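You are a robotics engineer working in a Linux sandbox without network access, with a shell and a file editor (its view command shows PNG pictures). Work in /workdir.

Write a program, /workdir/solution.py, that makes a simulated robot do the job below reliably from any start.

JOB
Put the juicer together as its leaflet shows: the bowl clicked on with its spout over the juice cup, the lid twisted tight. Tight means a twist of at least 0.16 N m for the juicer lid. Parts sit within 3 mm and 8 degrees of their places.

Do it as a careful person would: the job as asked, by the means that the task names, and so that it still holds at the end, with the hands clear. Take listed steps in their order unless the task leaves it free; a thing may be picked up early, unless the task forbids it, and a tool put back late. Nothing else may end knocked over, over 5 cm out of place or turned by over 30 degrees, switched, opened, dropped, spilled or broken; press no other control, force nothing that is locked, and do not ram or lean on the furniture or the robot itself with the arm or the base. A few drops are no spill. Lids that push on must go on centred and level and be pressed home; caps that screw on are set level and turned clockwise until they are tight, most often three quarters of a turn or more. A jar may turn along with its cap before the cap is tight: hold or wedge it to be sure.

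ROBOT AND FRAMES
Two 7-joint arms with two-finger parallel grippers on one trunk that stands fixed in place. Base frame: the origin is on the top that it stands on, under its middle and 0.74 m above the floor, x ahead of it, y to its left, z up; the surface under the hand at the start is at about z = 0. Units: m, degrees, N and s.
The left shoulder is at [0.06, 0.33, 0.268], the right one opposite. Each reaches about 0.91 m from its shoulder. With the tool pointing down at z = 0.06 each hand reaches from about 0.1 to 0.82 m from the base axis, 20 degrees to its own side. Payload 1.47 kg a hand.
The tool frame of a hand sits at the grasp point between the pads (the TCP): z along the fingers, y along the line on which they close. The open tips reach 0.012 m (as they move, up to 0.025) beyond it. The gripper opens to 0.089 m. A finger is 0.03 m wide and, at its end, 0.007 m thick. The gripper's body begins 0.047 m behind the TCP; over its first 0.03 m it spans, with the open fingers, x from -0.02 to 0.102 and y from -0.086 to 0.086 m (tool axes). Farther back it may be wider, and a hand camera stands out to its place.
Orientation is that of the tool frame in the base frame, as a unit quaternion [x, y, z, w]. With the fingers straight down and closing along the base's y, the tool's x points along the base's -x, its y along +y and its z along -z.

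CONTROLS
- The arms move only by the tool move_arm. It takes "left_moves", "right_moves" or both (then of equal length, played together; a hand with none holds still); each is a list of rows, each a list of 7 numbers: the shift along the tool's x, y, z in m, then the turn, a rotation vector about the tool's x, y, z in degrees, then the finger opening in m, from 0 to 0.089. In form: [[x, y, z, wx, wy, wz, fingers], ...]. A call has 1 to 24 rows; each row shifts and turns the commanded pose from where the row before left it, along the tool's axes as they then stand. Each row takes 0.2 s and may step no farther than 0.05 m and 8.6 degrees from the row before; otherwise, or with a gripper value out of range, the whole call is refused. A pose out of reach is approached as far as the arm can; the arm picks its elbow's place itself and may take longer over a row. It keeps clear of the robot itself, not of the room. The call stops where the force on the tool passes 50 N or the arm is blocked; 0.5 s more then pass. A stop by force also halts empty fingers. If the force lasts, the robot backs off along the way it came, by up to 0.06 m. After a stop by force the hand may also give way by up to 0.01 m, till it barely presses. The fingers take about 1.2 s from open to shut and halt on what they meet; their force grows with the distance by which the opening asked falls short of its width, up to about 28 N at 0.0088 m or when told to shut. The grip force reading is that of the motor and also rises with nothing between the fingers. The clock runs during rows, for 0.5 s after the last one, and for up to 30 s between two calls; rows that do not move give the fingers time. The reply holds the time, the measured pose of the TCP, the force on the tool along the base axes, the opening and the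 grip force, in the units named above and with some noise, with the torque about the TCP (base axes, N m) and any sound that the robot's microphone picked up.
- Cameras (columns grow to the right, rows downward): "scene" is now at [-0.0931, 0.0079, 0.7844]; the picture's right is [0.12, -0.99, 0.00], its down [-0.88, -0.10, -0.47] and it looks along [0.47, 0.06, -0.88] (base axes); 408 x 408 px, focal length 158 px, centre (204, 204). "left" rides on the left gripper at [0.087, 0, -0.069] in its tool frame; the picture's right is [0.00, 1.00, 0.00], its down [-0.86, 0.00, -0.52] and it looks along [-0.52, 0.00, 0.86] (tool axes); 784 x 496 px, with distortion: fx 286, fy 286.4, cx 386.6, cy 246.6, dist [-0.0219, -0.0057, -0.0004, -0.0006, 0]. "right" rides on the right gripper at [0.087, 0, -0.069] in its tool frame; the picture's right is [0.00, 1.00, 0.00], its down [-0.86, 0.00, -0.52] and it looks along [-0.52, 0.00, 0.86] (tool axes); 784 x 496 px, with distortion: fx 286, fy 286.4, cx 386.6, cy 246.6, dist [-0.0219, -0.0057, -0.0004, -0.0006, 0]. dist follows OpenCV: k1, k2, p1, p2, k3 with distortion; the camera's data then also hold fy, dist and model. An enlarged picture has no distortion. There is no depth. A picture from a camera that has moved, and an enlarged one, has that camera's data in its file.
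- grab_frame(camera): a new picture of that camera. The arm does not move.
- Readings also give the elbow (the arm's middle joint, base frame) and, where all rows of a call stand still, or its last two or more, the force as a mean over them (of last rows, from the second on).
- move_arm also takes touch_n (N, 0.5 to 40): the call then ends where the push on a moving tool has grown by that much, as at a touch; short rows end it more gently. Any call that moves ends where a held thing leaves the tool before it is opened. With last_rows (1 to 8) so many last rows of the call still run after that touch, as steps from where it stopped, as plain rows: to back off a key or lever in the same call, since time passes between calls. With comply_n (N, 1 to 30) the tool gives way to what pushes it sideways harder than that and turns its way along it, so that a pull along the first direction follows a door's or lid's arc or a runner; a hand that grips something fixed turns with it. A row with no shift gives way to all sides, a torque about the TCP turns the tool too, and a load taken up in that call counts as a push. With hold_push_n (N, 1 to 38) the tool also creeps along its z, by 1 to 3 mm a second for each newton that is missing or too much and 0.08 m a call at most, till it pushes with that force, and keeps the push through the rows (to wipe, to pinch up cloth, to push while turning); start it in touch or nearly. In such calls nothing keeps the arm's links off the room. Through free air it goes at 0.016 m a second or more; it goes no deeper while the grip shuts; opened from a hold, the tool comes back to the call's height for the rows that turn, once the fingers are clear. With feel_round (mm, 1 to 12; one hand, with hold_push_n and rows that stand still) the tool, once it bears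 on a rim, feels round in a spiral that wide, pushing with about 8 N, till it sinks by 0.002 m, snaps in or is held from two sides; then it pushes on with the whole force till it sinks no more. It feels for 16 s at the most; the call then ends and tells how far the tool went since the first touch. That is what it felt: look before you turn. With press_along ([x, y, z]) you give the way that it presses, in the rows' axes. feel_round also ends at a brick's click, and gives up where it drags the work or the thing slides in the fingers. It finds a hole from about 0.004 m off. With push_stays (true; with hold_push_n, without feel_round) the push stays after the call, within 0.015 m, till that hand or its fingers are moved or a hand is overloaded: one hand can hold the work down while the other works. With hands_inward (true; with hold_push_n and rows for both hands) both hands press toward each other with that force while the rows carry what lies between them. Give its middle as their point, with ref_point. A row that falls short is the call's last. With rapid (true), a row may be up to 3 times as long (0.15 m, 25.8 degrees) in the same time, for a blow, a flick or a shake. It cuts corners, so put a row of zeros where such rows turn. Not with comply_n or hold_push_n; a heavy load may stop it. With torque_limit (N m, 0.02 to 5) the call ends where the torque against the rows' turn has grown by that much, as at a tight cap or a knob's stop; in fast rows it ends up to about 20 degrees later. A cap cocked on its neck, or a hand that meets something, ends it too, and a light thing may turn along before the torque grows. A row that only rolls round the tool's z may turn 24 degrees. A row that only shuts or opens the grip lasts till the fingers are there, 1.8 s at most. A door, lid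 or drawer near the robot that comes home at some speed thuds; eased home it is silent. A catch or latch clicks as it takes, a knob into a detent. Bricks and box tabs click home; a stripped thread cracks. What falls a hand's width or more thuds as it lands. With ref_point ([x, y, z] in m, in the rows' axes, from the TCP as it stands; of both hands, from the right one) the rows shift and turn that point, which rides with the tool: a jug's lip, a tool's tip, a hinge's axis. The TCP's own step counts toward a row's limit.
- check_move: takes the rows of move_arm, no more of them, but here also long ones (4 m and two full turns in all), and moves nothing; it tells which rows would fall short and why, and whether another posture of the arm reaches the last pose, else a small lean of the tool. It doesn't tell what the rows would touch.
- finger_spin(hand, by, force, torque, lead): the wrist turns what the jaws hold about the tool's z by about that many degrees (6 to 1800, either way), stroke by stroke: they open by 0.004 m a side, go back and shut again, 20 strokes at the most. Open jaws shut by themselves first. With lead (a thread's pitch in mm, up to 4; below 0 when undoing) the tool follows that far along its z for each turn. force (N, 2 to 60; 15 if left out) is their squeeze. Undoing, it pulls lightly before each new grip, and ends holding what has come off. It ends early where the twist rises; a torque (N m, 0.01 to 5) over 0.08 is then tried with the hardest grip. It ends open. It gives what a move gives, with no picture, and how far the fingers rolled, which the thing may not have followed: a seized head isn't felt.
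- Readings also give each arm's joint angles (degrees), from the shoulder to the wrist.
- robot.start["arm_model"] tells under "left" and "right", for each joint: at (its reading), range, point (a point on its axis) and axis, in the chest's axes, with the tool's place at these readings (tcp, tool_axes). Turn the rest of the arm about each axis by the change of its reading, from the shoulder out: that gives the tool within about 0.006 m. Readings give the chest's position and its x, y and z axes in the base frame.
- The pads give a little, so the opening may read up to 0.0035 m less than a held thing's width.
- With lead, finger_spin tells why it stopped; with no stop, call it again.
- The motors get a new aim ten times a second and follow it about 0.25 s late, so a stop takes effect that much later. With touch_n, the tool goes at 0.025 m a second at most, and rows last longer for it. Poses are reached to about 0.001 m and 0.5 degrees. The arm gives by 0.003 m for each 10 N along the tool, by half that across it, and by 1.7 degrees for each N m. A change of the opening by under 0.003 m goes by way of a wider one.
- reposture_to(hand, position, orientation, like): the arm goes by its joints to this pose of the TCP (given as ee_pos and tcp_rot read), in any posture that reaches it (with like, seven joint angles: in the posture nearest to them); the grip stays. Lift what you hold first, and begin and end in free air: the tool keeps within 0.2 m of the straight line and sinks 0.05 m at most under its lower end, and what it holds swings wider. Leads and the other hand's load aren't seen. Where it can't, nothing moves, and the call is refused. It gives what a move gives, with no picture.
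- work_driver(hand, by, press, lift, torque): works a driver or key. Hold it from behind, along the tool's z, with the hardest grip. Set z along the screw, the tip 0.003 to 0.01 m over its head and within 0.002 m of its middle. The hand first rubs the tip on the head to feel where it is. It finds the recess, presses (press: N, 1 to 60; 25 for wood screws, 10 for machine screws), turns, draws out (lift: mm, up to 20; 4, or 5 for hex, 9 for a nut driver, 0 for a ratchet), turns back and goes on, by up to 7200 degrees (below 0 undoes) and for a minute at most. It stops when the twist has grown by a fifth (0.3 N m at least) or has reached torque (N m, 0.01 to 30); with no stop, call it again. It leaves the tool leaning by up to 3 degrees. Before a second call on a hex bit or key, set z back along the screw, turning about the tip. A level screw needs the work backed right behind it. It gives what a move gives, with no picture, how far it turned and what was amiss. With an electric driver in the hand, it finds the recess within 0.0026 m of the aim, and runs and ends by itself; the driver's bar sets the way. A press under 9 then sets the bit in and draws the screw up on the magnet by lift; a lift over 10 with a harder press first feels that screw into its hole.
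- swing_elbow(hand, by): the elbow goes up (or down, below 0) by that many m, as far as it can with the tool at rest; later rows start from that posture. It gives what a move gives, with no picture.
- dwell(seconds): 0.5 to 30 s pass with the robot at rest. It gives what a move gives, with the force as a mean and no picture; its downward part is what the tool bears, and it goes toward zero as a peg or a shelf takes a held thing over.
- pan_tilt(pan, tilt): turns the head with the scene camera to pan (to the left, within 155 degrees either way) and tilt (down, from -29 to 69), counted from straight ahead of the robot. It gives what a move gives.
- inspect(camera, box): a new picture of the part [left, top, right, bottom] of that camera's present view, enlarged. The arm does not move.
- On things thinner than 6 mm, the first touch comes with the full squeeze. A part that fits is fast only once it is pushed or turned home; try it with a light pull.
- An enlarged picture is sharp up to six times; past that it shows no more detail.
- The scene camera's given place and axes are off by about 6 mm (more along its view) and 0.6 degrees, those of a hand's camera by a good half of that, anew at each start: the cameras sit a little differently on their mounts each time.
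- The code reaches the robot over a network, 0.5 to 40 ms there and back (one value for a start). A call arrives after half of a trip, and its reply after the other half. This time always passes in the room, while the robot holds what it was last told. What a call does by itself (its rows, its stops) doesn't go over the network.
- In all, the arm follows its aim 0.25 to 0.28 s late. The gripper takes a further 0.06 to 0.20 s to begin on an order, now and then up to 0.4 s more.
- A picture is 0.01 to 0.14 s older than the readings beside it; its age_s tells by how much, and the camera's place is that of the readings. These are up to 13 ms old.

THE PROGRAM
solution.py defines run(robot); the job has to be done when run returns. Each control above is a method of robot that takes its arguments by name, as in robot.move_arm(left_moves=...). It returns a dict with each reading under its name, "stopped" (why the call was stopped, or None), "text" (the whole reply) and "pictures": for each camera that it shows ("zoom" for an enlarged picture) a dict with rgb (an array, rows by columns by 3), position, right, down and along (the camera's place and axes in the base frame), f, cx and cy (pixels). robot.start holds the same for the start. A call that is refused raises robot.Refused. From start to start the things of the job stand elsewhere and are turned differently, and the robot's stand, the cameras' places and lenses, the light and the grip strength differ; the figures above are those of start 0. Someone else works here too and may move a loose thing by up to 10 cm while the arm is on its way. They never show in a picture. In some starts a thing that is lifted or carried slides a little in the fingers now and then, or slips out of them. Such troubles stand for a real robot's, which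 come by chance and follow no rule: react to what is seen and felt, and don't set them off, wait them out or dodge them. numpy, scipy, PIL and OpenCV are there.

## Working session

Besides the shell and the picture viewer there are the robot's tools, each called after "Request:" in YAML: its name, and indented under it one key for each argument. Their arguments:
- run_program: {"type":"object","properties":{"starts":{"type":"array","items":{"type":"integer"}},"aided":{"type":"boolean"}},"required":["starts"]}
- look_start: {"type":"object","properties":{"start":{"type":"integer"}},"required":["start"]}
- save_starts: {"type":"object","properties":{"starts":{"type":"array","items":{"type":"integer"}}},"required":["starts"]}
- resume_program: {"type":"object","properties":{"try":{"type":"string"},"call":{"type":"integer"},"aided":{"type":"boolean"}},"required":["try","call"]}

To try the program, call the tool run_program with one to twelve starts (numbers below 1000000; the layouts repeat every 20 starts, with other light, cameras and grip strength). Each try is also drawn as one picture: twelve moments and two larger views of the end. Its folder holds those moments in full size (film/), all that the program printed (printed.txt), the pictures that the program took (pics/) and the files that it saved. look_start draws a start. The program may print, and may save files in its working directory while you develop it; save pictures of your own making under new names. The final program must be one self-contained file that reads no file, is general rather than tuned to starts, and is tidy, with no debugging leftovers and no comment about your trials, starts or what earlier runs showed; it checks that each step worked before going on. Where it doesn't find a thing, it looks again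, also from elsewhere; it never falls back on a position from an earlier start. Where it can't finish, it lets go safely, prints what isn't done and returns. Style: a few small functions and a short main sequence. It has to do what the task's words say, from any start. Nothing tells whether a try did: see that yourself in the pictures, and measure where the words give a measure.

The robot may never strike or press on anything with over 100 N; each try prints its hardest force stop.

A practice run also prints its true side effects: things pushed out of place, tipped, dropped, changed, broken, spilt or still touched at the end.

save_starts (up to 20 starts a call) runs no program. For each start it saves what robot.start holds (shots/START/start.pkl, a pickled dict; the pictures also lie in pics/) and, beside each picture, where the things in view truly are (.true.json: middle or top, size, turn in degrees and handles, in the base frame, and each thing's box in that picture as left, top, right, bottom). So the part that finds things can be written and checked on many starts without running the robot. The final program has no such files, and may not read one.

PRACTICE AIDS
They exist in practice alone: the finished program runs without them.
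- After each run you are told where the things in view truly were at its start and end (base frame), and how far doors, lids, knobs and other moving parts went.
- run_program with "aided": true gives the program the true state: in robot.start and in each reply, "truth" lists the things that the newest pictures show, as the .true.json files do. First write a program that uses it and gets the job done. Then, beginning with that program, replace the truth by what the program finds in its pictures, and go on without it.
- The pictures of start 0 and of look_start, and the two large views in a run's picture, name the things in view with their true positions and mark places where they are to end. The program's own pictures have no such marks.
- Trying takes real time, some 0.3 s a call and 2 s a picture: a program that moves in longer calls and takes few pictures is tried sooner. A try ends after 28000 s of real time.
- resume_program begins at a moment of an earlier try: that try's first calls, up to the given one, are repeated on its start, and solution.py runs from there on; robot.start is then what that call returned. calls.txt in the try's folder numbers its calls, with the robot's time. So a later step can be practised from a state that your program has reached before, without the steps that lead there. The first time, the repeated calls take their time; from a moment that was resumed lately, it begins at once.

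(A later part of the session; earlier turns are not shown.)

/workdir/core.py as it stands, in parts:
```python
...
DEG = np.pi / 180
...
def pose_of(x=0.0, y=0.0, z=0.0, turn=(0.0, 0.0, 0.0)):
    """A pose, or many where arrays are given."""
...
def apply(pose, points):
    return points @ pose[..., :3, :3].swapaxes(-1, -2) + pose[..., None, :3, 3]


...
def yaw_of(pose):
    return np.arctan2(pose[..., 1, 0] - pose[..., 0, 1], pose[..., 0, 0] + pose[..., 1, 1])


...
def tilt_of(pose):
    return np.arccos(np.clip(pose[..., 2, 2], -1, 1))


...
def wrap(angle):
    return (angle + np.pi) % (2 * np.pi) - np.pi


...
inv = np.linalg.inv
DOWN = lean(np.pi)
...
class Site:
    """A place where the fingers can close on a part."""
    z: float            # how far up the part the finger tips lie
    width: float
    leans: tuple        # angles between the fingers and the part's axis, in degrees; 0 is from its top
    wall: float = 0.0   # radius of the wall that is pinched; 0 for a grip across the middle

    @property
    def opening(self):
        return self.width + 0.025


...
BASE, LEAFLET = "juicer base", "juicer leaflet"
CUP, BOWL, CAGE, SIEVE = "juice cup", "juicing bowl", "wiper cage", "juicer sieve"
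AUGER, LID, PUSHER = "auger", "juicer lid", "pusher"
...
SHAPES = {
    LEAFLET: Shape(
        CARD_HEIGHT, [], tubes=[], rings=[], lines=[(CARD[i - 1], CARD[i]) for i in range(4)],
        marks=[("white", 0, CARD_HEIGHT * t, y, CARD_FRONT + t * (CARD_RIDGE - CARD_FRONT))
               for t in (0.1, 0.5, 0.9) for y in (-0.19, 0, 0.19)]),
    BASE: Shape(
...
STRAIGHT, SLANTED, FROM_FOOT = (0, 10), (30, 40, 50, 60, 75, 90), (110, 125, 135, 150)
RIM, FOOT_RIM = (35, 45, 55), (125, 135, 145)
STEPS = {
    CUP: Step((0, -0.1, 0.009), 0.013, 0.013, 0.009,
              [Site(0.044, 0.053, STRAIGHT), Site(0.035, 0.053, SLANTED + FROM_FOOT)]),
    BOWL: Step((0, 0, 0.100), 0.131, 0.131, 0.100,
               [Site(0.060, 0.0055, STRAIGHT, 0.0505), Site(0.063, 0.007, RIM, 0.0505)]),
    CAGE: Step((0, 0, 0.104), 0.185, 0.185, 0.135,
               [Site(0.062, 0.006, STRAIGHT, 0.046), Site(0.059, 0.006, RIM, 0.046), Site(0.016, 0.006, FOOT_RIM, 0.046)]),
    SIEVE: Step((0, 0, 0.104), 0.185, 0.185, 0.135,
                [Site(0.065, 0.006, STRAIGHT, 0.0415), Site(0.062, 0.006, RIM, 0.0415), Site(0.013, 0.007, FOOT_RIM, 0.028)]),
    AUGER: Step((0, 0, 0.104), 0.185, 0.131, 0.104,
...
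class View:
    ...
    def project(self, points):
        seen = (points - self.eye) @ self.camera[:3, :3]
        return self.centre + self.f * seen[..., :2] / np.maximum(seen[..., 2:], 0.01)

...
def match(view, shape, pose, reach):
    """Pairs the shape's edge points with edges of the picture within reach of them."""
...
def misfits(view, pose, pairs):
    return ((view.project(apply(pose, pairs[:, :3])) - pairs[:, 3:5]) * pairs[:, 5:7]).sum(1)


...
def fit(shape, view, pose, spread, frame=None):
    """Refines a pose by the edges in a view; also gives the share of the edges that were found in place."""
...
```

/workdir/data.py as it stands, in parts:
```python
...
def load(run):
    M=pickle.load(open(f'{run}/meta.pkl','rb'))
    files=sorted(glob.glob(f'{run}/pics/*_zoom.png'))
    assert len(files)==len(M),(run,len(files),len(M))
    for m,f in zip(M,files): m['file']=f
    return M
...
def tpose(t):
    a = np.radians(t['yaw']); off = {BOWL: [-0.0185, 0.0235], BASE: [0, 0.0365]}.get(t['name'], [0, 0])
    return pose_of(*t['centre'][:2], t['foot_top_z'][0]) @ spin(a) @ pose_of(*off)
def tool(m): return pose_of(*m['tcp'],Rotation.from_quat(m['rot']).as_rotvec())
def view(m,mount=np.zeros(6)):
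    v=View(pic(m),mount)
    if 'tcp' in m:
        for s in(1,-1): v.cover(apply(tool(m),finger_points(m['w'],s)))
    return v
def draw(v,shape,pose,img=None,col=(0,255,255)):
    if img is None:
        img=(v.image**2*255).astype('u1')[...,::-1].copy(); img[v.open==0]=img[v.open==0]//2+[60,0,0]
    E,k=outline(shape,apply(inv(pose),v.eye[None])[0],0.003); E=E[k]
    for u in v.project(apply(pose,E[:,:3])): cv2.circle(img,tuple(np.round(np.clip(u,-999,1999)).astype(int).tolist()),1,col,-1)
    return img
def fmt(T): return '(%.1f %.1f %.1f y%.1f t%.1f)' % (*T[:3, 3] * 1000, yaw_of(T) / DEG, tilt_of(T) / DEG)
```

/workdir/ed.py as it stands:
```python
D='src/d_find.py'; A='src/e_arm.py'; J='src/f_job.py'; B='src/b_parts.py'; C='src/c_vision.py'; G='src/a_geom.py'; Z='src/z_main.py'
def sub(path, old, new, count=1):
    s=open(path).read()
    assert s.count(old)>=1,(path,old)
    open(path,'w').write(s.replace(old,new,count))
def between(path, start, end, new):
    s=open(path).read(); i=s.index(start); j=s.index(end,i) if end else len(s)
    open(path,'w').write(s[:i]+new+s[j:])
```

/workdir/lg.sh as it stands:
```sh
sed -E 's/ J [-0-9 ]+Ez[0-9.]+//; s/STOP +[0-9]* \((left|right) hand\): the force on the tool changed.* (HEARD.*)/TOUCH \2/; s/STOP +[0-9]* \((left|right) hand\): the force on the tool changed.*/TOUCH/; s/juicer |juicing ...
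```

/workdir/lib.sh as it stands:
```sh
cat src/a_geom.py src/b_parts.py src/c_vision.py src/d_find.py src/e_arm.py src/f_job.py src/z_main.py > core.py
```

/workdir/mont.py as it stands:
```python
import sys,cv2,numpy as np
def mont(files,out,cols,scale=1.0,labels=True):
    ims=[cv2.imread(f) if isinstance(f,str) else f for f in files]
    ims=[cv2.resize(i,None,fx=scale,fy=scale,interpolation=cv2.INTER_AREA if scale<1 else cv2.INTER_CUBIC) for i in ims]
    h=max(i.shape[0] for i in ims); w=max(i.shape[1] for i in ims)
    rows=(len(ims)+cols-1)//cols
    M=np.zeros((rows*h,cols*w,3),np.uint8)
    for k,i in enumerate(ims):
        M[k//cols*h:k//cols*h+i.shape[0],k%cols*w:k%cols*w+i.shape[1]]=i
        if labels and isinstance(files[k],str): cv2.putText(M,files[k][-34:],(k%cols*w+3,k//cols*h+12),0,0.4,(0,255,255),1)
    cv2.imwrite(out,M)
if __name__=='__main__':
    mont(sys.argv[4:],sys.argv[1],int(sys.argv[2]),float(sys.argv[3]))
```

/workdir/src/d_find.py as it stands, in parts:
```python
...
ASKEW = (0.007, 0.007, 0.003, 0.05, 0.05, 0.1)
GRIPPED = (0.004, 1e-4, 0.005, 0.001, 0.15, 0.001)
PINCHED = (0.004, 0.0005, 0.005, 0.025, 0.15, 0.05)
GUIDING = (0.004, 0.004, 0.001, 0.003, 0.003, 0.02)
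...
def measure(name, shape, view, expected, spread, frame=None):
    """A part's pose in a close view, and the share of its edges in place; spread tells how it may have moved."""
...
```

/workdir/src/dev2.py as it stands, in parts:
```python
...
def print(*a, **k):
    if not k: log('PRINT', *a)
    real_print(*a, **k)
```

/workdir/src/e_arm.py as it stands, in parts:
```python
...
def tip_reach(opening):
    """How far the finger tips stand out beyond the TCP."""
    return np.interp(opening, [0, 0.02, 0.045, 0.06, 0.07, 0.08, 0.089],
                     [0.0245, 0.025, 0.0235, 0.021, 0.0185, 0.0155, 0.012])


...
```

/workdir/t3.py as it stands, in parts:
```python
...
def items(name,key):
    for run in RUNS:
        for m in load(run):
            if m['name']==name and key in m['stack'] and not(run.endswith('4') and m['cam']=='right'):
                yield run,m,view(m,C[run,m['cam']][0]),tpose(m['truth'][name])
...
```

View /workdir/v/a.png

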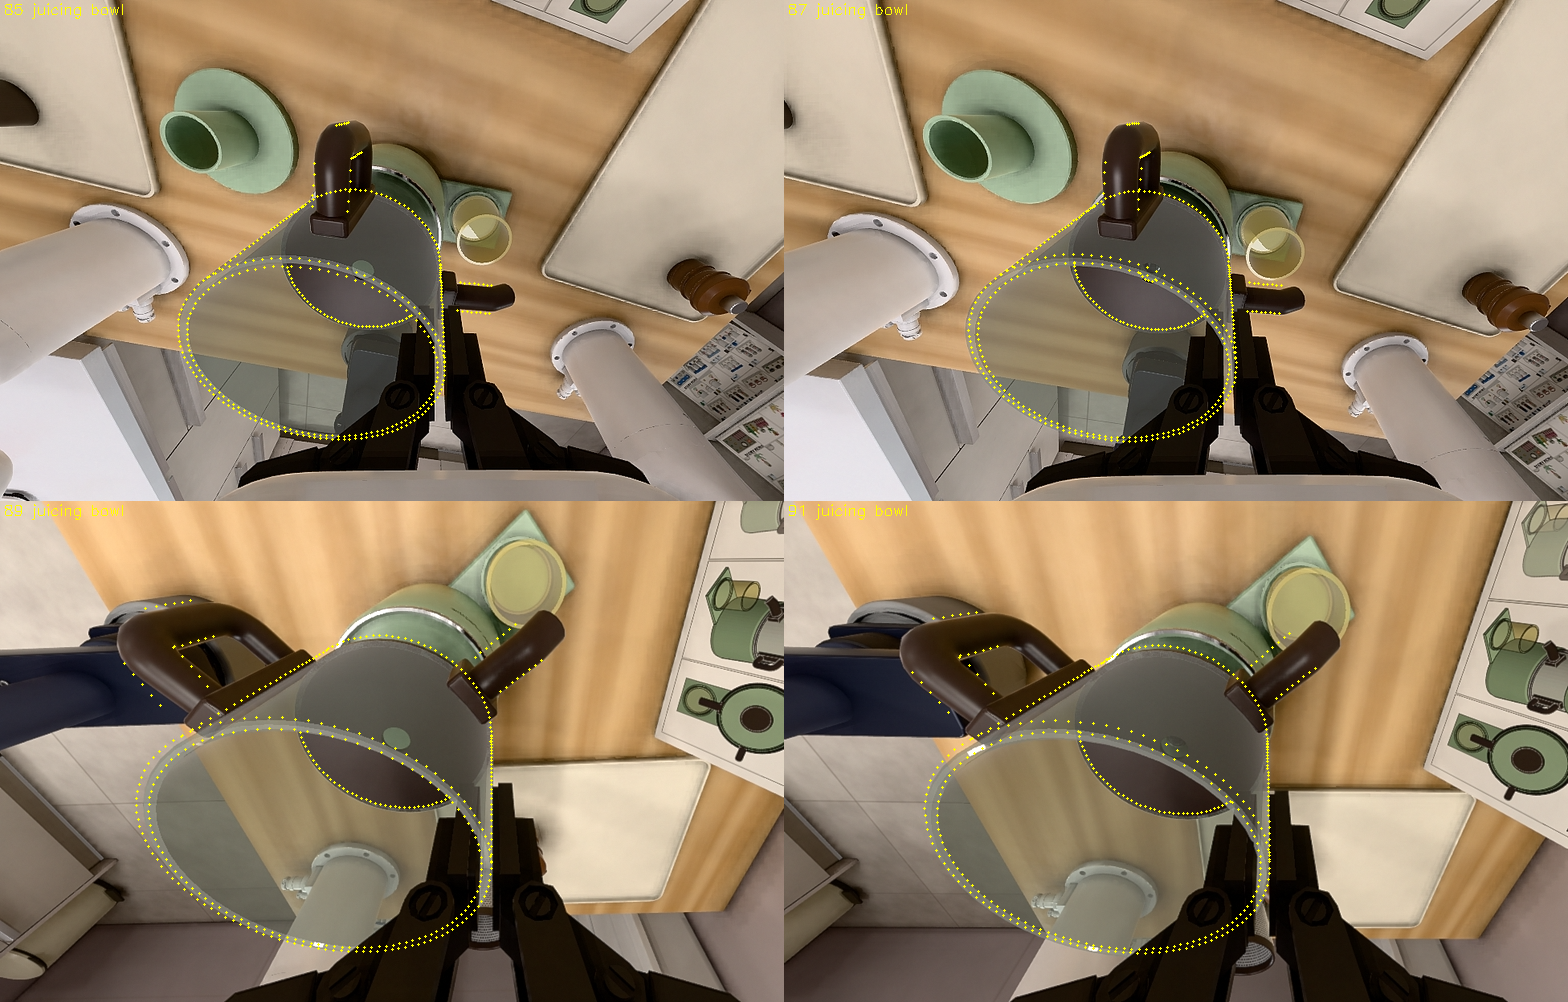

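```bash
cd /workdir && W=170 bash lg.sh runs/033_start54 | awk '/PLAN bowl/{f=1} /PLAN cage/{f=0} f' | grep -v FIND | head -70
```

```text
PLAN bowl right 0 (267.8 -264.1 1.0 y95 t0.0) lean 0
73 134s r pick>travel (212.0 -90.7 151.6 y-105 t9.9) F [-0.2, 0.4, 1.5] Tz 0.0 w30.6  
74 135s r pick>travel (316.9 -250.3 154.1 y-74 t0.3) F [1.8, 0.3, 0.0] Tz -0.04 w30.6  
75 136s r pick>travel>lift_elbow (316.3 -250.3 153.2 y-74 t0.0) F [0.2, 0.2, -0.7] Tz 0.01 w30.6  
  SIGHT bowl (271.3 -261.0 4.2 y95 t0.0) d(0.1 -0.5 0.2) dy0.5 Tt0 [0.5, 0.89, 0.9, 0.89, 0.88, 0.89, 0.81]
77 138s r pick (320.4 -247.3 157.7 y-74 t0.0) F [0.2, -0.1, -0.1] Tz 0.0 w30.6  
78 140s r pick (319.5 -247.7 125.0 y-74 t0.0) F [-0.1, 0.0, -0.3] Tz 0.01 w30.6  
79 142s r pick (319.6 -248.7 89.1 y-74 t0.0) F [0.9, -0.5, -0.2] Tz 0.01 w30.6  
80 143s r pick>fingers (319.5 -248.8 89.0 y-74 t0.0) F [0.0, -0.8, 0.6] Tz 0.05 w4.6  
81 144s r  (319.6 -249.0 109.1 y-74 t0.1) F [0.2, -0.3, -1.3] Tz 0.02 w4.6  
82 149s r lower>size_up>travel (152.9 60.8 244.0 y-165 t0.1) F [0.2, -0.5, -0.9] Tz -0.01 w4.6  
  JUICER True d(0.7 -0.8 0.0) dy0.1 Tt0 [0.84, 0.88, 0.88]
84 152s r lower>travel (223.8 -25.4 246.0 y-165 t0.1) F [0.0, -0.2, -1.3] Tz 0.02 w4.6  
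  LOAD bowl (208.3 24.2 158.2 y4 t1.4) d(-2.9 2.8 -2.8) dy-1.6 !! Tt0 [0.52, 0.68, 0.69] slid 4.0
86 154s r lower (224.6 -23.9 228.3 y-164 t1.2) F [-0.4, 0.0, -1.2] Tz 0.0 w4.6  
  LOAD bowl (210.4 24.7 139.8 y5 t0.4) d(-2.4 2.7 -1.2) dy-2.0 !! Tt1 [0.72, 0.72, 0.68] slid 0.1
88 155s r lower (223.3 -24.3 225.0 y-164 t1.5) F [0.6, 0.1, -1.4] Tz 0.01 w4.6  
89 157s r lower (225.0 -24.5 217.4 y-164 t1.4) F [0.3, 0.2, -0.7] Tz -0.02 w4.6 TOUCH
90 158s r lower (222.8 -24.5 223.7 y-164 t1.9) F [0.1, 0.7, -2.3] Tz 0.03 w4.6  
91 160s r lower (222.3 -24.3 215.4 y-164 t1.4) F [-0.2, 0.5, -1.2] Tz 0.01 w4.6 TOUCH
92 161s r lower (222.8 -24.8 214.6 y-164 t1.3) F [-2.4, 1.1, 0.1] Tz 0.05 w4.6 TOUCH
93 162s r lower>size_up>travel (222.7 -25.5 220.9 y-164 t1.5) F [-0.1, -1.1, -0.9] Tz 0.0 w4.6  
94 164s r lower>size_up>travel (152.8 59.5 248.2 y-164 t1.8) F [-0.8, -0.5, -2.2] Tz 0.02 w4.6  
  JUICER True d(0.8 -0.7 0.0) dy0.1 Tt0 [0.83, 0.84, 0.84]
96 167s r lower>travel (223.5 -23.8 247.6 y-164 t1.9) F [-0.1, 0.1, -2.5] Tz 0.05 w4.6  
  LOAD bowl (209.8 23.7 158.7 y5 t0.3) d(-2.0 1.7 -0.3) dy-1.9 Tt2 [0.72, 0.72, 0.61] slid 0.3
98 169s r lower (223.4 -23.8 227.5 y-164 t1.9) F [0.4, 0.0, -1.7] Tz -0.02 w4.6  
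  LOAD bowl (209.6 23.7 138.9 y5 t0.3) d(-2.2 1.6 -0.1) dy-1.5 Tt2 [0.72, 0.72, 0.72] slid 0.4
100 170s r lower (223.8 -23.6 223.7 y-164 t1.7) F [0.8, 0.0, -1.1] Tz 0.01 w4.6  
101 172s r lower (223.4 -24.6 218.0 y-164 t1.7) F [-0.3, -0.1, -1.4] Tz -0.02 w4.6 TOUCH
102 173s r lower (222.9 -23.9 222.3 y-164 t1.8) F [0.2, -0.6, -2.0] Tz 0.01 w4.6  
103 175s r lower (223.0 -23.3 214.6 y-164 t1.4) F [-1.3, -0.3, -1.3] Tz 0.05 w4.6 TOUCH
104 176s r lower (222.7 -23.8 214.0 y-164 t1.2) F [0.2, 0.6, -1.6] Tz -0.01 w4.6 TOUCH
105 177s r lower>size_up>travel (222.7 -24.0 220.7 y-164 t1.5) F [-0.1, 0.1, -1.9] Tz 0.05 w4.6  
106 179s r lower>size_up>travel (207.9 -133.1 247.8 y-164 t1.8) F [-0.5, 1.0, -1.2] Tz 0.03 w4.6  
  JUICER True d(0.7 -1.0 0.0) dy0.1 Tt0 [0.86, 0.84, 0.84]
108 182s r lower>travel (223.9 -25.0 248.9 y-164 t1.5) F [0.2, -0.6, -1.6] Tz 0.02 w4.6  
  LOAD bowl (209.9 22.6 160.7 y5 t0.2) d(-1.8 1.5 -0.3) dy-1.9 Tt2 [0.72, 0.72, 0.68] slid 0.3
110 184s r lower (223.0 -24.3 227.0 y-164 t2.1) F [0.6, 0.0, -2.3] Tz -0.03 w4.6  
  LOAD bowl (209.7 23.2 138.4 y5 t0.3) d(-2.1 2.1 0.4) dy-2.1 !! Tt2 [0.72, 0.7, 0.69] slid 0.4
112 185s r lower (224.5 -24.1 224.4 y-164 t2.1) F [-0.4, -0.6, -1.9] Tz 0.01 w4.6  
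113 187s r lower (224.3 -24.7 217.3 y-164 t2.1) F [-0.2, 0.5, -1.3] Tz -0.03 w4.6 TOUCH
114 188s r lower (223.2 -23.9 223.8 y-164 t1.4) F [0.6, -0.6, -2.5] Tz 0.03 w4.6  
115 190s r lower (222.9 -23.9 214.6 y-164 t1.2) F [-1.6, 0.7, -0.7] Tz 0.02 w4.6 TOUCH
116 192s r lower (223.5 -23.7 214.2 y-164 t0.9) F [-0.9, 0.3, -1.6] Tz 0.03 w4.6 TOUCH
117 192s r lower>size_up>travel (223.5 -24.6 220.2 y-164 t1.7) F [0.1, 0.8, -1.1] Tz 0.01 w4.6  
118 194s r lower>size_up>travel (207.1 -132.8 250.9 y-164 t2.5) F [-0.8, 0.2, -1.3] Tz 0.02 w4.6  
  JUICER True d(1.1 -0.8 0.0) dy0.1 Tt0 [0.6, 0.88, 0.84]
120 198s r lower>travel (223.4 -23.9 250.6 y-164 t2.0) F [0.1, -0.1, -1.0] Tz 0.0 w4.6  
  LOAD bowl (210.2 23.4 162.1 y5 t0.3) d(-1.6 1.3 0.1) dy-2.1 Tt2 [0.72, 0.72, 0.73] slid 0.3
122 200s r lower (224.7 -24.5 227.9 y-164 t2.0) F [-1.0, 0.7, -0.3] Tz -0.02 w4.6  
  LOAD bowl (210.8 22.8 139.1 y5 t0.3) d(-1.9 1.7 0.1) dy-2.0 Tt2 [0.69, 0.7, 0.7] slid 0.5
124 201s r lower (223.4 -23.9 225.8 y-164 t2.0) F [0.2, 0.1, -1.7] Tz -0.02 w4.6  
125 203s r lower (223.7 -23.5 217.7 y-164 t2.0) F [-0.7, -0.4, -2.0] Tz -0.01 w4.6 TOUCH
126 204s r lower (223.4 -24.0 223.1 y-164 t1.7) F [0.0, 0.5, -1.6] Tz -0.02 w4.6  
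127 205s r lower (224.6 -24.7 217.1 y-164 t1.7) F [0.5, 0.1, -2.4] Tz 0.03 w4.6 TOUCH
128 206s r lower (224.2 -24.0 223.4 y-164 t1.7) F [1.3, 0.7, -1.5] Tz 0.02 w4.6  
129 208s r lower (223.3 -23.4 215.4 y-164 t1.5) F [0.3, 0.4, -1.4] Tz 0.01 w4.6 TOUCH
130 209s r lower (224.9 -23.4 223.7 y-164 t1.9) F [-0.7, 0.2, -1.0] Tz 0.0 w4.6  
131 211s r lower (225.4 -24.2 217.5 y-164 t1.9) F [-1.0, 0.0, -0.6] Tz 0.01 w4.6 TOUCH
132 212s r lower (224.2 -24.7 223.3 y-164 t2.0) F [-0.1, 0.0, -1.9] Tz -0.02 w4.6  
PRINT the bowl does not go in; trying again
133 216s r rest_load>put_down>travel (289.4 -310.9 118.6 y-159 t1.7) F [0.7, -0.3, -1.4] Tz 0.01 w4.6  
  LOAD bowl (270.5 -264.2 30.3 y11 t0.4) d(-2.5 1.6 -0.7) dy-1.1 !! Tt1 [0.7, 0.7, 0.7] slid 0.6
135 218s r rest_load>put_down (284.8 -309.7 109.0 y-160 t2.0) F [1.5, 0.5, -2.0] Tz 0.01 w4.6  
136 220s r rest_load>put_down (284.0 -310.5 91.3 y-160 t2.1) F [0.4, -0.2, -0.9] Tz -0.01 w4.6 TOUCH
137 221s r let_go>fingers (283.1 -309.7 91.1 y-160 t2.1) F [0.1, -0.3, -0.2] Tz -0.01 w11.0  
138 223s r let_go>fingers (283.1 -309.7 91.1 y-160 t2.1) F [-0.3, -0.4, 0.1] Tz 0.01 w21.9  
139 224s r let_go (279.3 -308.5 150.4 y-160 t2.2) F [-0.3, -0.9, 0.9] Tz 0.01 w21.9  
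140 225s r survey>overview>park>travel (279.0 -307.4 155.1 y-160 t2.1) F [0.1, -0.1, 0.4] Tz -0.01 w21.9  
```

```bash
cd /workdir && cat > t29.py <<'E'
from data import *
import sys,glob
from mont import mont
def errs(n,T,t):
    d=(T[:3,3]-tpose(t)[:3,3]) if n in (BASE,BOWL) else (T@pose_of(z=SHAPES[n].height/2))[:3,3]-t['centre']
    return 'd(%.1f %.1f %.1f) dy%.1f t%.1f/%s'%(*d*1000,wrap(yaw_of(T)-t['yaw']*DEG)/DEG,tilt_of(T)/DEG,t['tilt'])
out=[]
for run,ns in (('runs/033_start54',(85,87,97)),('runs/033_start53',(89,91))):
    for m in load(run):
        if m['n'] in ns:
            v=view(m,m['mount']); T=tool(m); exp=T@inv(m['grip']); site=Site(**m['site']); t=m['truth'][BOWL]
            pads=T@pose_of(z=tip_reach(site.width)-0.008)
            p,s=measure(BOWL,SHAPES[BOWL],v,exp,PINCHED,pads)
            print(m['n'],m['mount']*[1e3,1e3,1e3,57,57,57],'exp',errs(BOWL,exp,t),'| got',errs(BOWL,p,t),'%.2f'%s, 'rel',fmt(inv(T)@p@DOWN))
            p2,s2=fit(SHAPES[BOWL],v,tpose(t),PINCHED,pads); print('   from truth',errs(BOWL,p2,t),'%.2f'%s2,'rel',fmt(inv(T)@p2@DOWN), 'truth rel',fmt(inv(T)@tpose(t)@DOWN),'exp rel',fmt(inv(T)@exp@DOWN))
            p3,s3=fit(SHAPES[BOWL],v,p,ASKEW,pads); print('   free',errs(BOWL,p3,t),'%.2f'%s3,'rel',fmt(inv(T)@p3@DOWN))
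            if m['n'] in (85,91): out.append(draw(v,SHAPES[BOWL],p,cv2.imread(m['file'])))
mont(out,'v/a.png',1,1.3)
E
python t29.py
```

```text
85 [-2.1159 -0.1985 -8.9797 -0.1058 -0.1262  0.1965] exp d(-0.7 2.0 0.5) dy-0.7 t0.1/0 | got d(-2.4 2.5 -2.4) dy-1.7 t1.4/0 0.70 rel (-1.6 -51.4 87.5 y-169.0 t1.4)
   from truth d(0.5 -0.3 -0.2) dy0.4 t0.3/0 0.82 rel (0.5 -47.9 85.3 y-171.1 t0.3) truth rel (0.1 -48.3 85.1 y-170.7 t0.1) exp rel (0.0 -50.5 84.6 y-170.0 t0.0)
   free d(-2.2 2.3 -2.1) dy-1.4 t1.5/0 0.71 rel (-1.4 -51.2 87.2 y-169.3 t1.4)
87 [-2.1159 -0.1985 -8.9797 -0.1058 -0.1262  0.1965] exp d(-2.4 2.7 -1.3) dy-2.1 t0.2/1 | got d(-2.5 2.7 -1.3) dy-2.1 t0.3/1 0.74 rel (-2.0 -51.8 87.9 y-169.1 t1.4)
   from truth d(0.7 -0.2 1.5) dy0.1 t0.7/1 0.75 rel (0.3 -48.1 85.2 y-171.3 t0.5) truth rel (-0.3 -48.5 86.7 y-171.2 t1.2) exp rel (-1.9 -51.8 87.9 y-169.1 t1.3)
   free d(-2.2 2.5 -0.9) dy-1.5 t0.4/1 0.74 rel (-1.8 -51.5 87.6 y-169.7 t1.5)
97 [-2.1159 -0.1985 -8.9797 -0.1058 -0.1262  0.1965] exp d(-2.2 1.7 -0.6) dy-1.5 t0.4/2 | got d(-2.0 1.7 -0.3) dy-1.9 t0.3/2 0.72 rel (-1.7 -51.7 87.6 y-168.9 t1.6)
   from truth d(-0.1 -0.6 1.6) dy0.1 t0.7/2 0.55 rel (-0.5 -49.0 85.8 y-170.9 t2.2) truth rel (-0.3 -49.5 87.4 y-170.8 t1.9) exp rel (-1.9 -51.8 87.9 y-169.3 t1.4)
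   free d(-1.8 1.6 -0.2) dy-1.6 t0.3/2 0.73 rel (-1.6 -51.5 87.5 y-169.2 t1.6)
89 [ 2.7951  0.2393  2.2192 -0.0132 -0.2724  0.0932] exp d(-1.2 -1.1 -0.8) dy2.1 t0.3/1 | got d(-2.8 -2.9 -2.7) dy-1.7 t0.9/1 0.70 rel (-1.8 -52.0 86.6 y143.8 t1.0)
   from truth d(0.8 -1.4 0.8) dy0.7 t1.0/1 0.64 rel (-0.2 -48.5 83.1 y141.4 t0.8) truth rel (1.2 -49.4 83.9 y142.1 t0.3) exp rel (0.0 -50.5 84.6 y140.0 t0.0)
   free d(-2.9 -2.9 -2.8) dy-1.2 t0.8/1 0.74 rel (-1.8 -52.2 86.7 y143.3 t1.0)
91 [ 2.7951  0.2393  2.2192 -0.0132 -0.2724  0.0932] exp d(-2.7 -2.4 -0.9) dy-2.1 t0.0/1 | got d(-2.6 -2.9 -1.5) dy-2.2 t0.1/1 0.75 rel (-2.4 -52.2 87.3 y144.0 t1.0)
   from truth d(-0.9 -2.2 -0.2) dy-0.5 t1.2/1 0.64 rel (-1.7 -50.4 86.1 y142.3 t2.1) truth rel (0.4 -49.4 85.9 y141.8 t0.9) exp rel (-1.9 -52.2 86.8 y143.9 t1.0)
   free d(-2.4 -2.7 -1.2) dy-2.5 t0.1/1 0.71 rel (-2.2 -51.9 87.1 y144.3 t1.0)
```

```bash
cd /workdir && cat > t30.py <<'E'
from data import *
import sys,glob
R={}
for run in sorted(glob.glob('runs/03[0-3]_start*')):
    try: M=load(run)
    except Exception as e: continue
    for m in M:
        if 'see_load' in m['stack'] and m.get('site') and m['site']['wall']:
            n=m['name']; t=m['truth'].get(n)
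            if not t or t['tilt']>0: continue
            T=tool(m); 
            if tilt_of(T@DOWN)>2*DEG: continue
            P=tpose(t) if n==BOWL else pose_of(*t['centre'][:2],t['foot_top_z'][0])
            axis=apply(inv(T),apply(P,np.array([[0,0,m['site']['z']+.008]])))[0]
            R.setdefault(n,[]).append((axis[0]*1e3,abs(axis[1])*1e3,axis[2]*1e3,m['w']*1e3,np.sign(axis[1])))
for n,r in R.items():
    r=np.array(r); print(n,len(r),'median',np.median(r,0),'\n  p10',np.percentile(r,10,0),'\n  p90',np.percentile(r,90,0))
    for s in (1,-1): print('   side',s,np.median(r[r[:,4]==s],0), r[r[:,4]==s][:,1].std())
E
python t30.py
```

```text
juicing bowl 27 median [-0.2086 49.0594 16.1     4.9     1.    ] 
  p10 [-0.8038 48.5216 15.2157  4.7    -1.    ] 
  p90 [ 0.6518 50.1388 17.9205  5.2     1.    ]
   side 1 [-0.2927 49.0713 16.1452  4.95    1.    ] 0.6509512406409644
   side -1 [ 0.1377 49.0594 16.1     4.9    -1.    ] 0.6292901915712423
wiper cage 25 median [ 0.1372 45.1867 16.5634  5.9    -1.    ] 
  p10 [-0.3731 44.5093 14.8542  5.74   -1.    ] 
  p90 [ 0.5932 45.5748 17.801   6.2     0.2   ]
   side 1 [-0.3244 45.2876 16.4773  5.9     1.    ] 0.3995888009213609
   side -1 [ 0.1459 45.0611 16.5925  5.9    -1.    ] 0.4025699953170773
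juicer sieve 14 median [-0.2619 40.5626 17.4193  6.      1.    ] 
  p10 [-0.6929 40.1849 17.1032  5.9    -1.    ] 
  p90 [ 0.5432 41.0491 18.7726  6.2     1.    ]
   side 1 [-0.0507 40.5342 17.4809  6.      1.    ] 0.3999031836143349
   side -1 [-0.4225 41.0091 17.2234  6.2    -1.    ] 0.2398894816064108
```

```bash
cd /workdir && python - <<'E'
from ed import *
sub(B,'[Site(0.060, 0.0055, STRAIGHT, 0.0505), Site(0.063, 0.007, RIM, 0.0505)]','[Site(0.060, 0.0055, STRAIGHT, 0.0492), Site(0.063, 0.007, RIM, 0.0492)]')
sub(B,'[Site(0.062, 0.006, STRAIGHT, 0.046), Site(0.059, 0.006, RIM, 0.046), Site(0.016, 0.006, FOOT_RIM, 0.046)]','[Site(0.062, 0.006, STRAIGHT, 0.0452), Site(0.059, 0.006, RIM, 0.0452), Site(0.016, 0.006, FOOT_RIM, 0.0452)]')
sub(B,'[Site(0.065, 0.006, STRAIGHT, 0.0415), Site(0.062, 0.006, RIM, 0.0415),','[Site(0.065, 0.006, STRAIGHT, 0.0407), Site(0.062, 0.006, RIM, 0.0407),')
sub(B,'# radius of the wall that is pinched; 0 for a grip across the middle','# how far from the axis the pads meet on a wall; 0 for a grip across the middle')
sub(D,'PINCHED = (0.004, 0.0005,','PINCHED = (0.004, 0.0007,')
E
bash lib.sh; cat > t31.py <<'E'
"""in-hand measure replay: chains of see_load pictures"""
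from data import *
import sys,glob
from multiprocessing import Pool
NEW={0.0505:0.0492,0.046:0.0452,0.0415:0.0407}
def errv(n,T,t):
    return (T[:3,3]-tpose(t)[:3,3]) if n in (BASE,BOWL) else (T@pose_of(z=SHAPES[n].height/2))[:3,3]-t['centre']
names=[n for n in STEPS if any(a in n for a in sys.argv[2].split(','))]
def one(run):
    try: M=load(run)
    except Exception as e: return []
    out=[]; grip=None; last=None
    for m in M:
        if 'sight' in m['stack']: grip=None
        if 'see_load' in m['stack'] and m['name'] in names:
            n=m['name']; site=Site(**m['site']); t=m['truth'].get(n); T=tool(m)
            if grip is None:
                grip=m['grip'].copy()
                if site.wall in NEW:
                    s=np.sign(grip[:2,3]@grip[:2,1]); grip=grip@pose_of(y=s*(NEW[site.wall]-site.wall))
            v=view(m,m['mount']); pads=T@pose_of(z=tip_reach(site.width)-0.008)
            p,s=measure(n,SHAPES[n],v,T@inv(grip),PINCHED if site.wall else GRIPPED,pads)
            if s>=.4: grip=inv(p)@T
            d=errv(n,p,t)*1000
            out.append((run[5:],m['n'],n,d,s,tilt_of(p)/DEG,t['tilt'],wrap(yaw_of(p)-t['yaw']*DEG)/DEG))
    return out
if __name__=='__main__':
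    with Pool(2) as P: R=sum(P.map(one,sorted(glob.glob(sys.argv[1]))),[])
    for n in names:
        r=[x for x in R if x[2]==n]; e=np.array([np.hypot(*x[3][:2]) for x in r]); 
        print(n,len(r),'xy err med %.2f p90 %.2f'%(np.median(e),np.percentile(e,90)),'share p10 %.2f med %.2f'%tuple(np.percentile([x[4] for x in r],[10,50])))
        for x in r:
            if np.hypot(*x[3][:2])>2.2 or abs(x[5]-x[6])>3.5 or x[4]<.6: print('  ',x[0],x[1],'d',x[3].round(1),'s%.2f t%.1f/%d'%x[4:7],'dy%.1f'%x[7] if n==BOWL else '')
E
export OMP_NUM_THREADS=1; time python t31.py 'runs/03[23]_start*' bowl,cage,sieve,auger,lid,pusher,cup
```

```text
juice cup 36 xy err med 0.53 p90 1.16 share p10 0.84 med 0.91
juicing bowl 58 xy err med 1.29 p90 2.48 share p10 0.71 med 0.77
   032_start37 91 d [ 0.8 -2.5 -0.1] s0.75 t0.2/0 dy0.1
   033_start43 91 d [-2.8  0.6 -2.4] s0.74 t1.3/0 dy1.1
   033_start50 85 d [-4.4  4.9 11.6] s0.61 t8.8/8 dy-0.2
   033_start50 87 d [-3.8  6.1 10.8] s0.65 t8.1/9 dy0.4
   033_start51 82 d [0.3 2.3 3.5] s0.87 t2.2/2 dy0.7
   033_start53 115 d [ 2.1 -1.2  2. ] s0.81 t1.4/2 dy-0.1
   033_start54 85 d [-2.1  2.3 -2.1] s0.72 t1.5/0 dy-1.5
   033_start54 87 d [-1.7  2.2 -0.5] s0.72 t0.4/1 dy-1.9
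wiper cage 36 xy err med 0.46 p90 0.78 share p10 0.79 med 0.83
   033_start41 116 d [ 23.6 -26.4  18.8] s0.43 t10.3/22 
juicer sieve 43 xy err med 1.03 p90 86.18 share p10 0.47 med 0.87
   033_start40 132 d [ 80.3  -7.6 -10.7] s0.51 t1.3/14 
   033_start40 134 d [81.1 23.7 -1.9] s0.46 t19.2/27 
   033_start40 142 d [80.4 29.7 -6.9] s0.49 t12.9/23 
   033_start40 144 d [80.9 27.8 -7.6] s0.45 t14.4/24 
   033_start40 152 d [81.7 27.8 -8.8] s0.47 t13.7/24 
   033_start40 154 d [82.5 27.  -9. ] s0.47 t15.6/26 
   033_start40 162 d [80.7 33.4 -8. ] s0.46 t13.4/26 
   033_start40 164 d [84.5 36.4 -5.6] s0.48 t13.7/29 
   033_start40 170 d [92.2 19.1 27.4] s0.53 t27.1/28 
auger 44 xy err med 1.56 p90 4.34 share p10 0.67 med 0.75
   032_start27 172 d [-0.1 -2.5 -0.9] s0.62 t1.3/0 
   033_start45 160 d [-1.3 -3.  -2. ] s0.74 t1.9/1 
   033_start45 162 d [-1.  -2.3 -1.8] s0.76 t0.3/2 
   033_start48 165 d [-1.2 -2.8 -1.7] s0.68 t3.8/0 
   033_start51 163 d [-1.5 -3.  -0.2] s0.71 t5.4/1 
   033_start52 165 d [-2.  -3.9 -1.7] s0.68 t7.2/0 
   033_start53 200 d [-2.7 -3.8 -1.1] s0.66 t5.5/0 
   033_start53 202 d [-2.5 -3.5 -2.5] s0.67 t0.3/5 
   033_start53 218 d [-2.8 -4.7 -2.5] s0.72 t6.0/0 
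   033_start53 232 d [-1.8 -4.2 -2. ] s0.68 t1.9/8 
   033_start53 234 d [-1.9 -3.3 -2.7] s0.68 t0.3/5 
   033_start53 244 d [-1.7 -3.9 -1.6] s0.67 t6.9/1 
   033_start53 246 d [-2.2 -4.4 -1.3] s0.67 t6.3/0 
juicer lid 34 xy err med 0.53 p90 0.95 share p10 0.82 med 0.87
pusher 43 xy err med 0.48 p90 1.05 share p10 0.85 med 0.86
real	1m29.386s
user	2m31.384s
sys	0m2.214s
```

```bash
cd /workdir && cat > t32.py <<'E'
from data import *
from mont import mont
import sys
def big(v,shape,pose,file,box,k=3):
    img=cv2.resize(cv2.imread(file),None,fx=k,fy=k,interpolation=cv2.INTER_CUBIC)
    pairs=match(v,shape,pose,0.0008); ok=abs(misfits(v,pose,pairs))<.0005
    for u,g in zip(v.project(apply(pose,pairs[:,:3])),ok): cv2.circle(img,tuple(np.round((u+.5)*k-.5).astype(int).tolist()),2,(0,255,0) if g else (0,0,255),-1)
    return img[box[1]*k:box[3]*k,box[0]*k:box[2]*k]
if __name__=='__main__':
  for m in load('runs/033_start54'):
    if m['n']==85:
        v=view(m,m['mount']); T=tool(m); exp=T@inv(m['grip']); site=Site(**m['site']); t=m['truth'][BOWL]
        pads=T@pose_of(z=tip_reach(site.width)-0.008)
        p,s=measure(BOWL,SHAPES[BOWL],v,exp,PINCHED,pads)
        p2,s2=fit(SHAPES[BOWL],v,tpose(t),PINCHED,pads); print(s,s2)
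        cv2.imwrite('v/a.png',np.hstack([big(v,SHAPES[BOWL],q,m['file'],(170,110,470,450)) for q in (p,p2)]))
E
python t32.py
```

```text
0.694006309148265 0.8104575163398693
```

View /workdir/v/a.png

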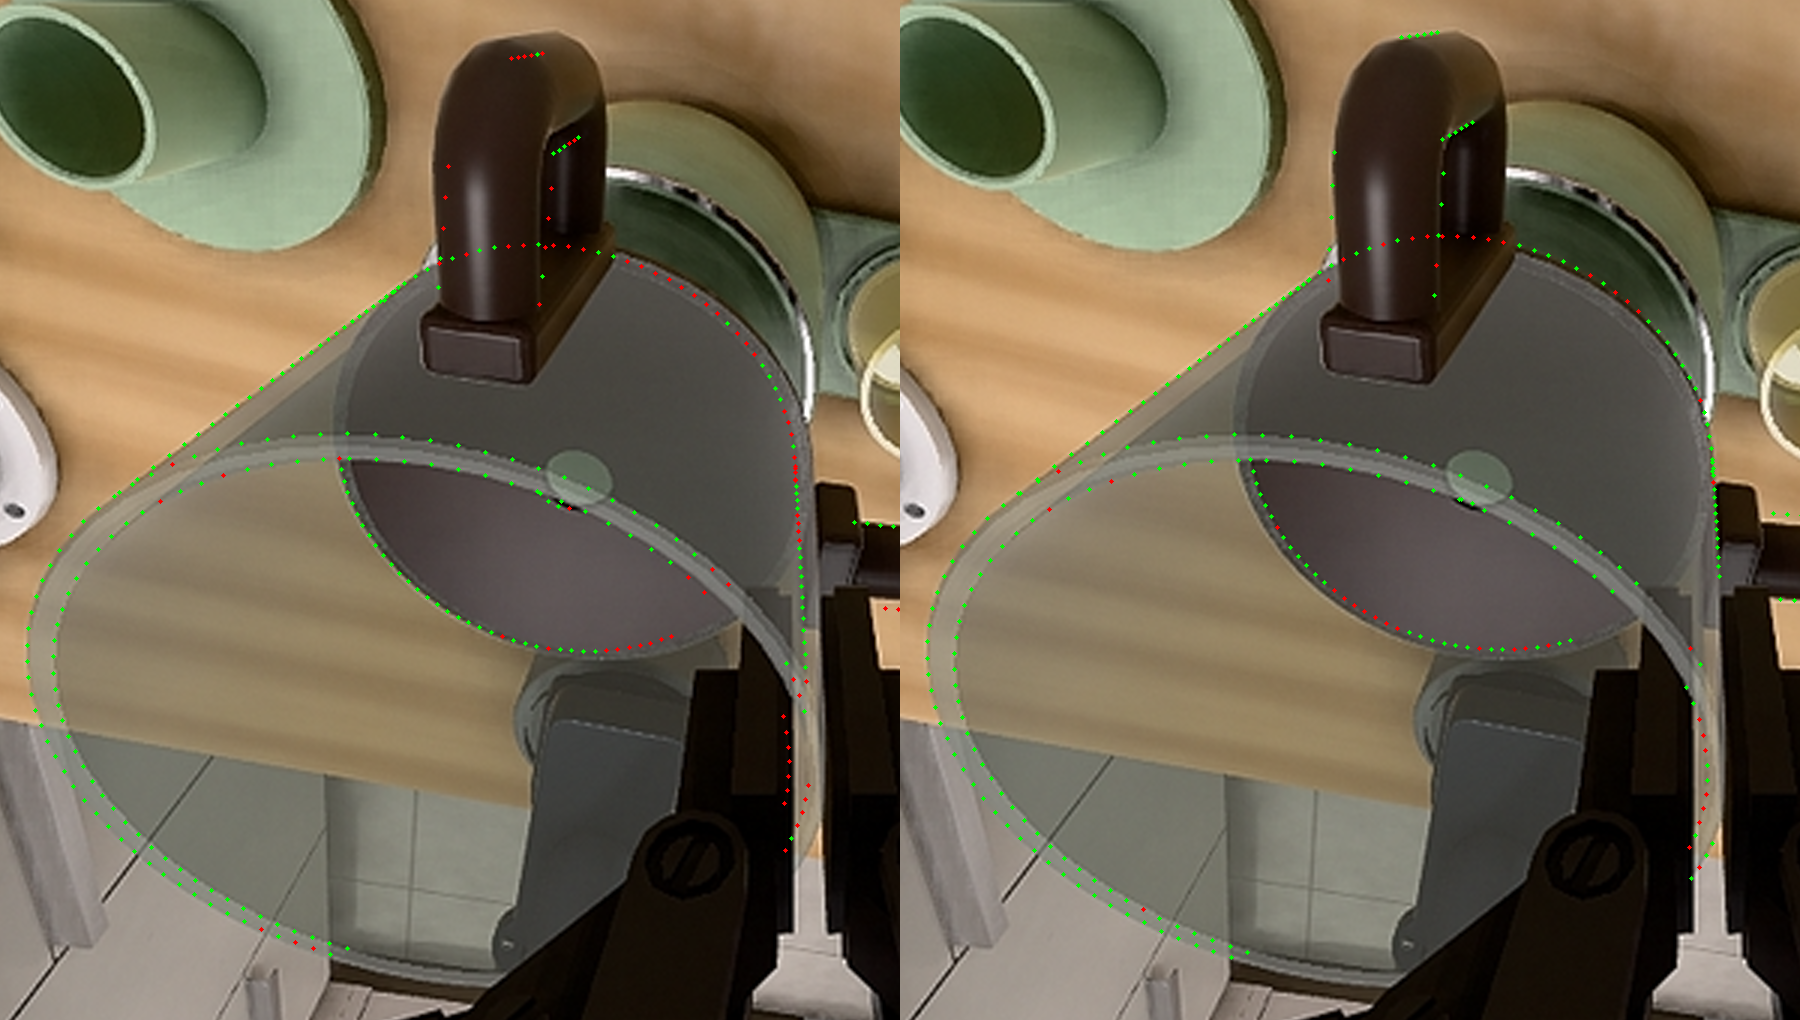

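```bash
cd /workdir && cat > t33.py <<'E'
from t32 import *
out=[]
for run,n in (('runs/033_start52',165),('runs/033_start53',218),('runs/033_start48',165)):
  for m in load(run):
    if m['n']==n:
        v=view(m,m['mount']); T=tool(m); exp=T@inv(m['grip']); site=Site(**m['site']); t=m['truth'][AUGER]
        pads=T@pose_of(z=tip_reach(site.width)-0.008)
        p,s=measure(AUGER,SHAPES[AUGER],v,exp,GRIPPED,pads)
        p2,s2=fit(SHAPES[AUGER],v,tpose(t),[1e-5]*6,pads); print(s,s2,fmt(inv(T)@p@DOWN),fmt(inv(T)@p2@DOWN),fmt(inv(T)@exp@DOWN),m['w'],t)
        c=v.project(apply(p2,np.array([[0,0,.055]])))[0].astype(int); box=(c[0]-130,c[1]-150,c[0]+130,c[1]+130)
        out.append(np.vstack([big(v,SHAPES[AUGER],q,m['file'],box,2) for q in (p,p2)]))
cv2.imwrite('v/a.png',np.hstack(out))
E
python t33.py
```

```text
0.7293233082706767 0.5126050420168067 (-8.0 0.6 90.7 y120.0 t6.7) (0.3 0.1 90.1 y-174.7 t0.2) (-0.0 -0.0 91.9 y120.0 t0.0) 0.0182 {'name': 'auger', 'centre': [0.282, 0.096, 0.254], 'size': [0.054, 0.054, 0.078], 'yaw': 56.0, 'tilt': 0, 'foot_top_z': [0.215, 0.293]}
0.6821705426356589 0.5833333333333334 (-12.9 0.6 91.3 y0.0 t9.1) (-0.3 0.2 90.2 y100.7 t0.1) (-1.5 0.3 90.8 y-0.0 t0.1) 0.0177 {'name': 'auger', 'centre': [0.219, -0.01, 0.234], 'size': [0.054, 0.054, 0.078], 'yaw': 139.0, 'tilt': 0, 'foot_top_z': [0.194, 0.273]}
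0.7291666666666666 0.6428571428571429 (-4.9 -0.2 98.9 y-60.0 t4.1) (1.1 -0.3 97.2 y101.4 t0.1) (1.3 -0.0 91.8 y-60.0 t0.2) 0.0177 {'name': 'auger', 'centre': [0.316, 0.116, 0.227], 'size': [0.054, 0.054, 0.078], 'yaw': 143.0, 'tilt': 0, 'foot_top_z': [0.188, 0.266]}
```

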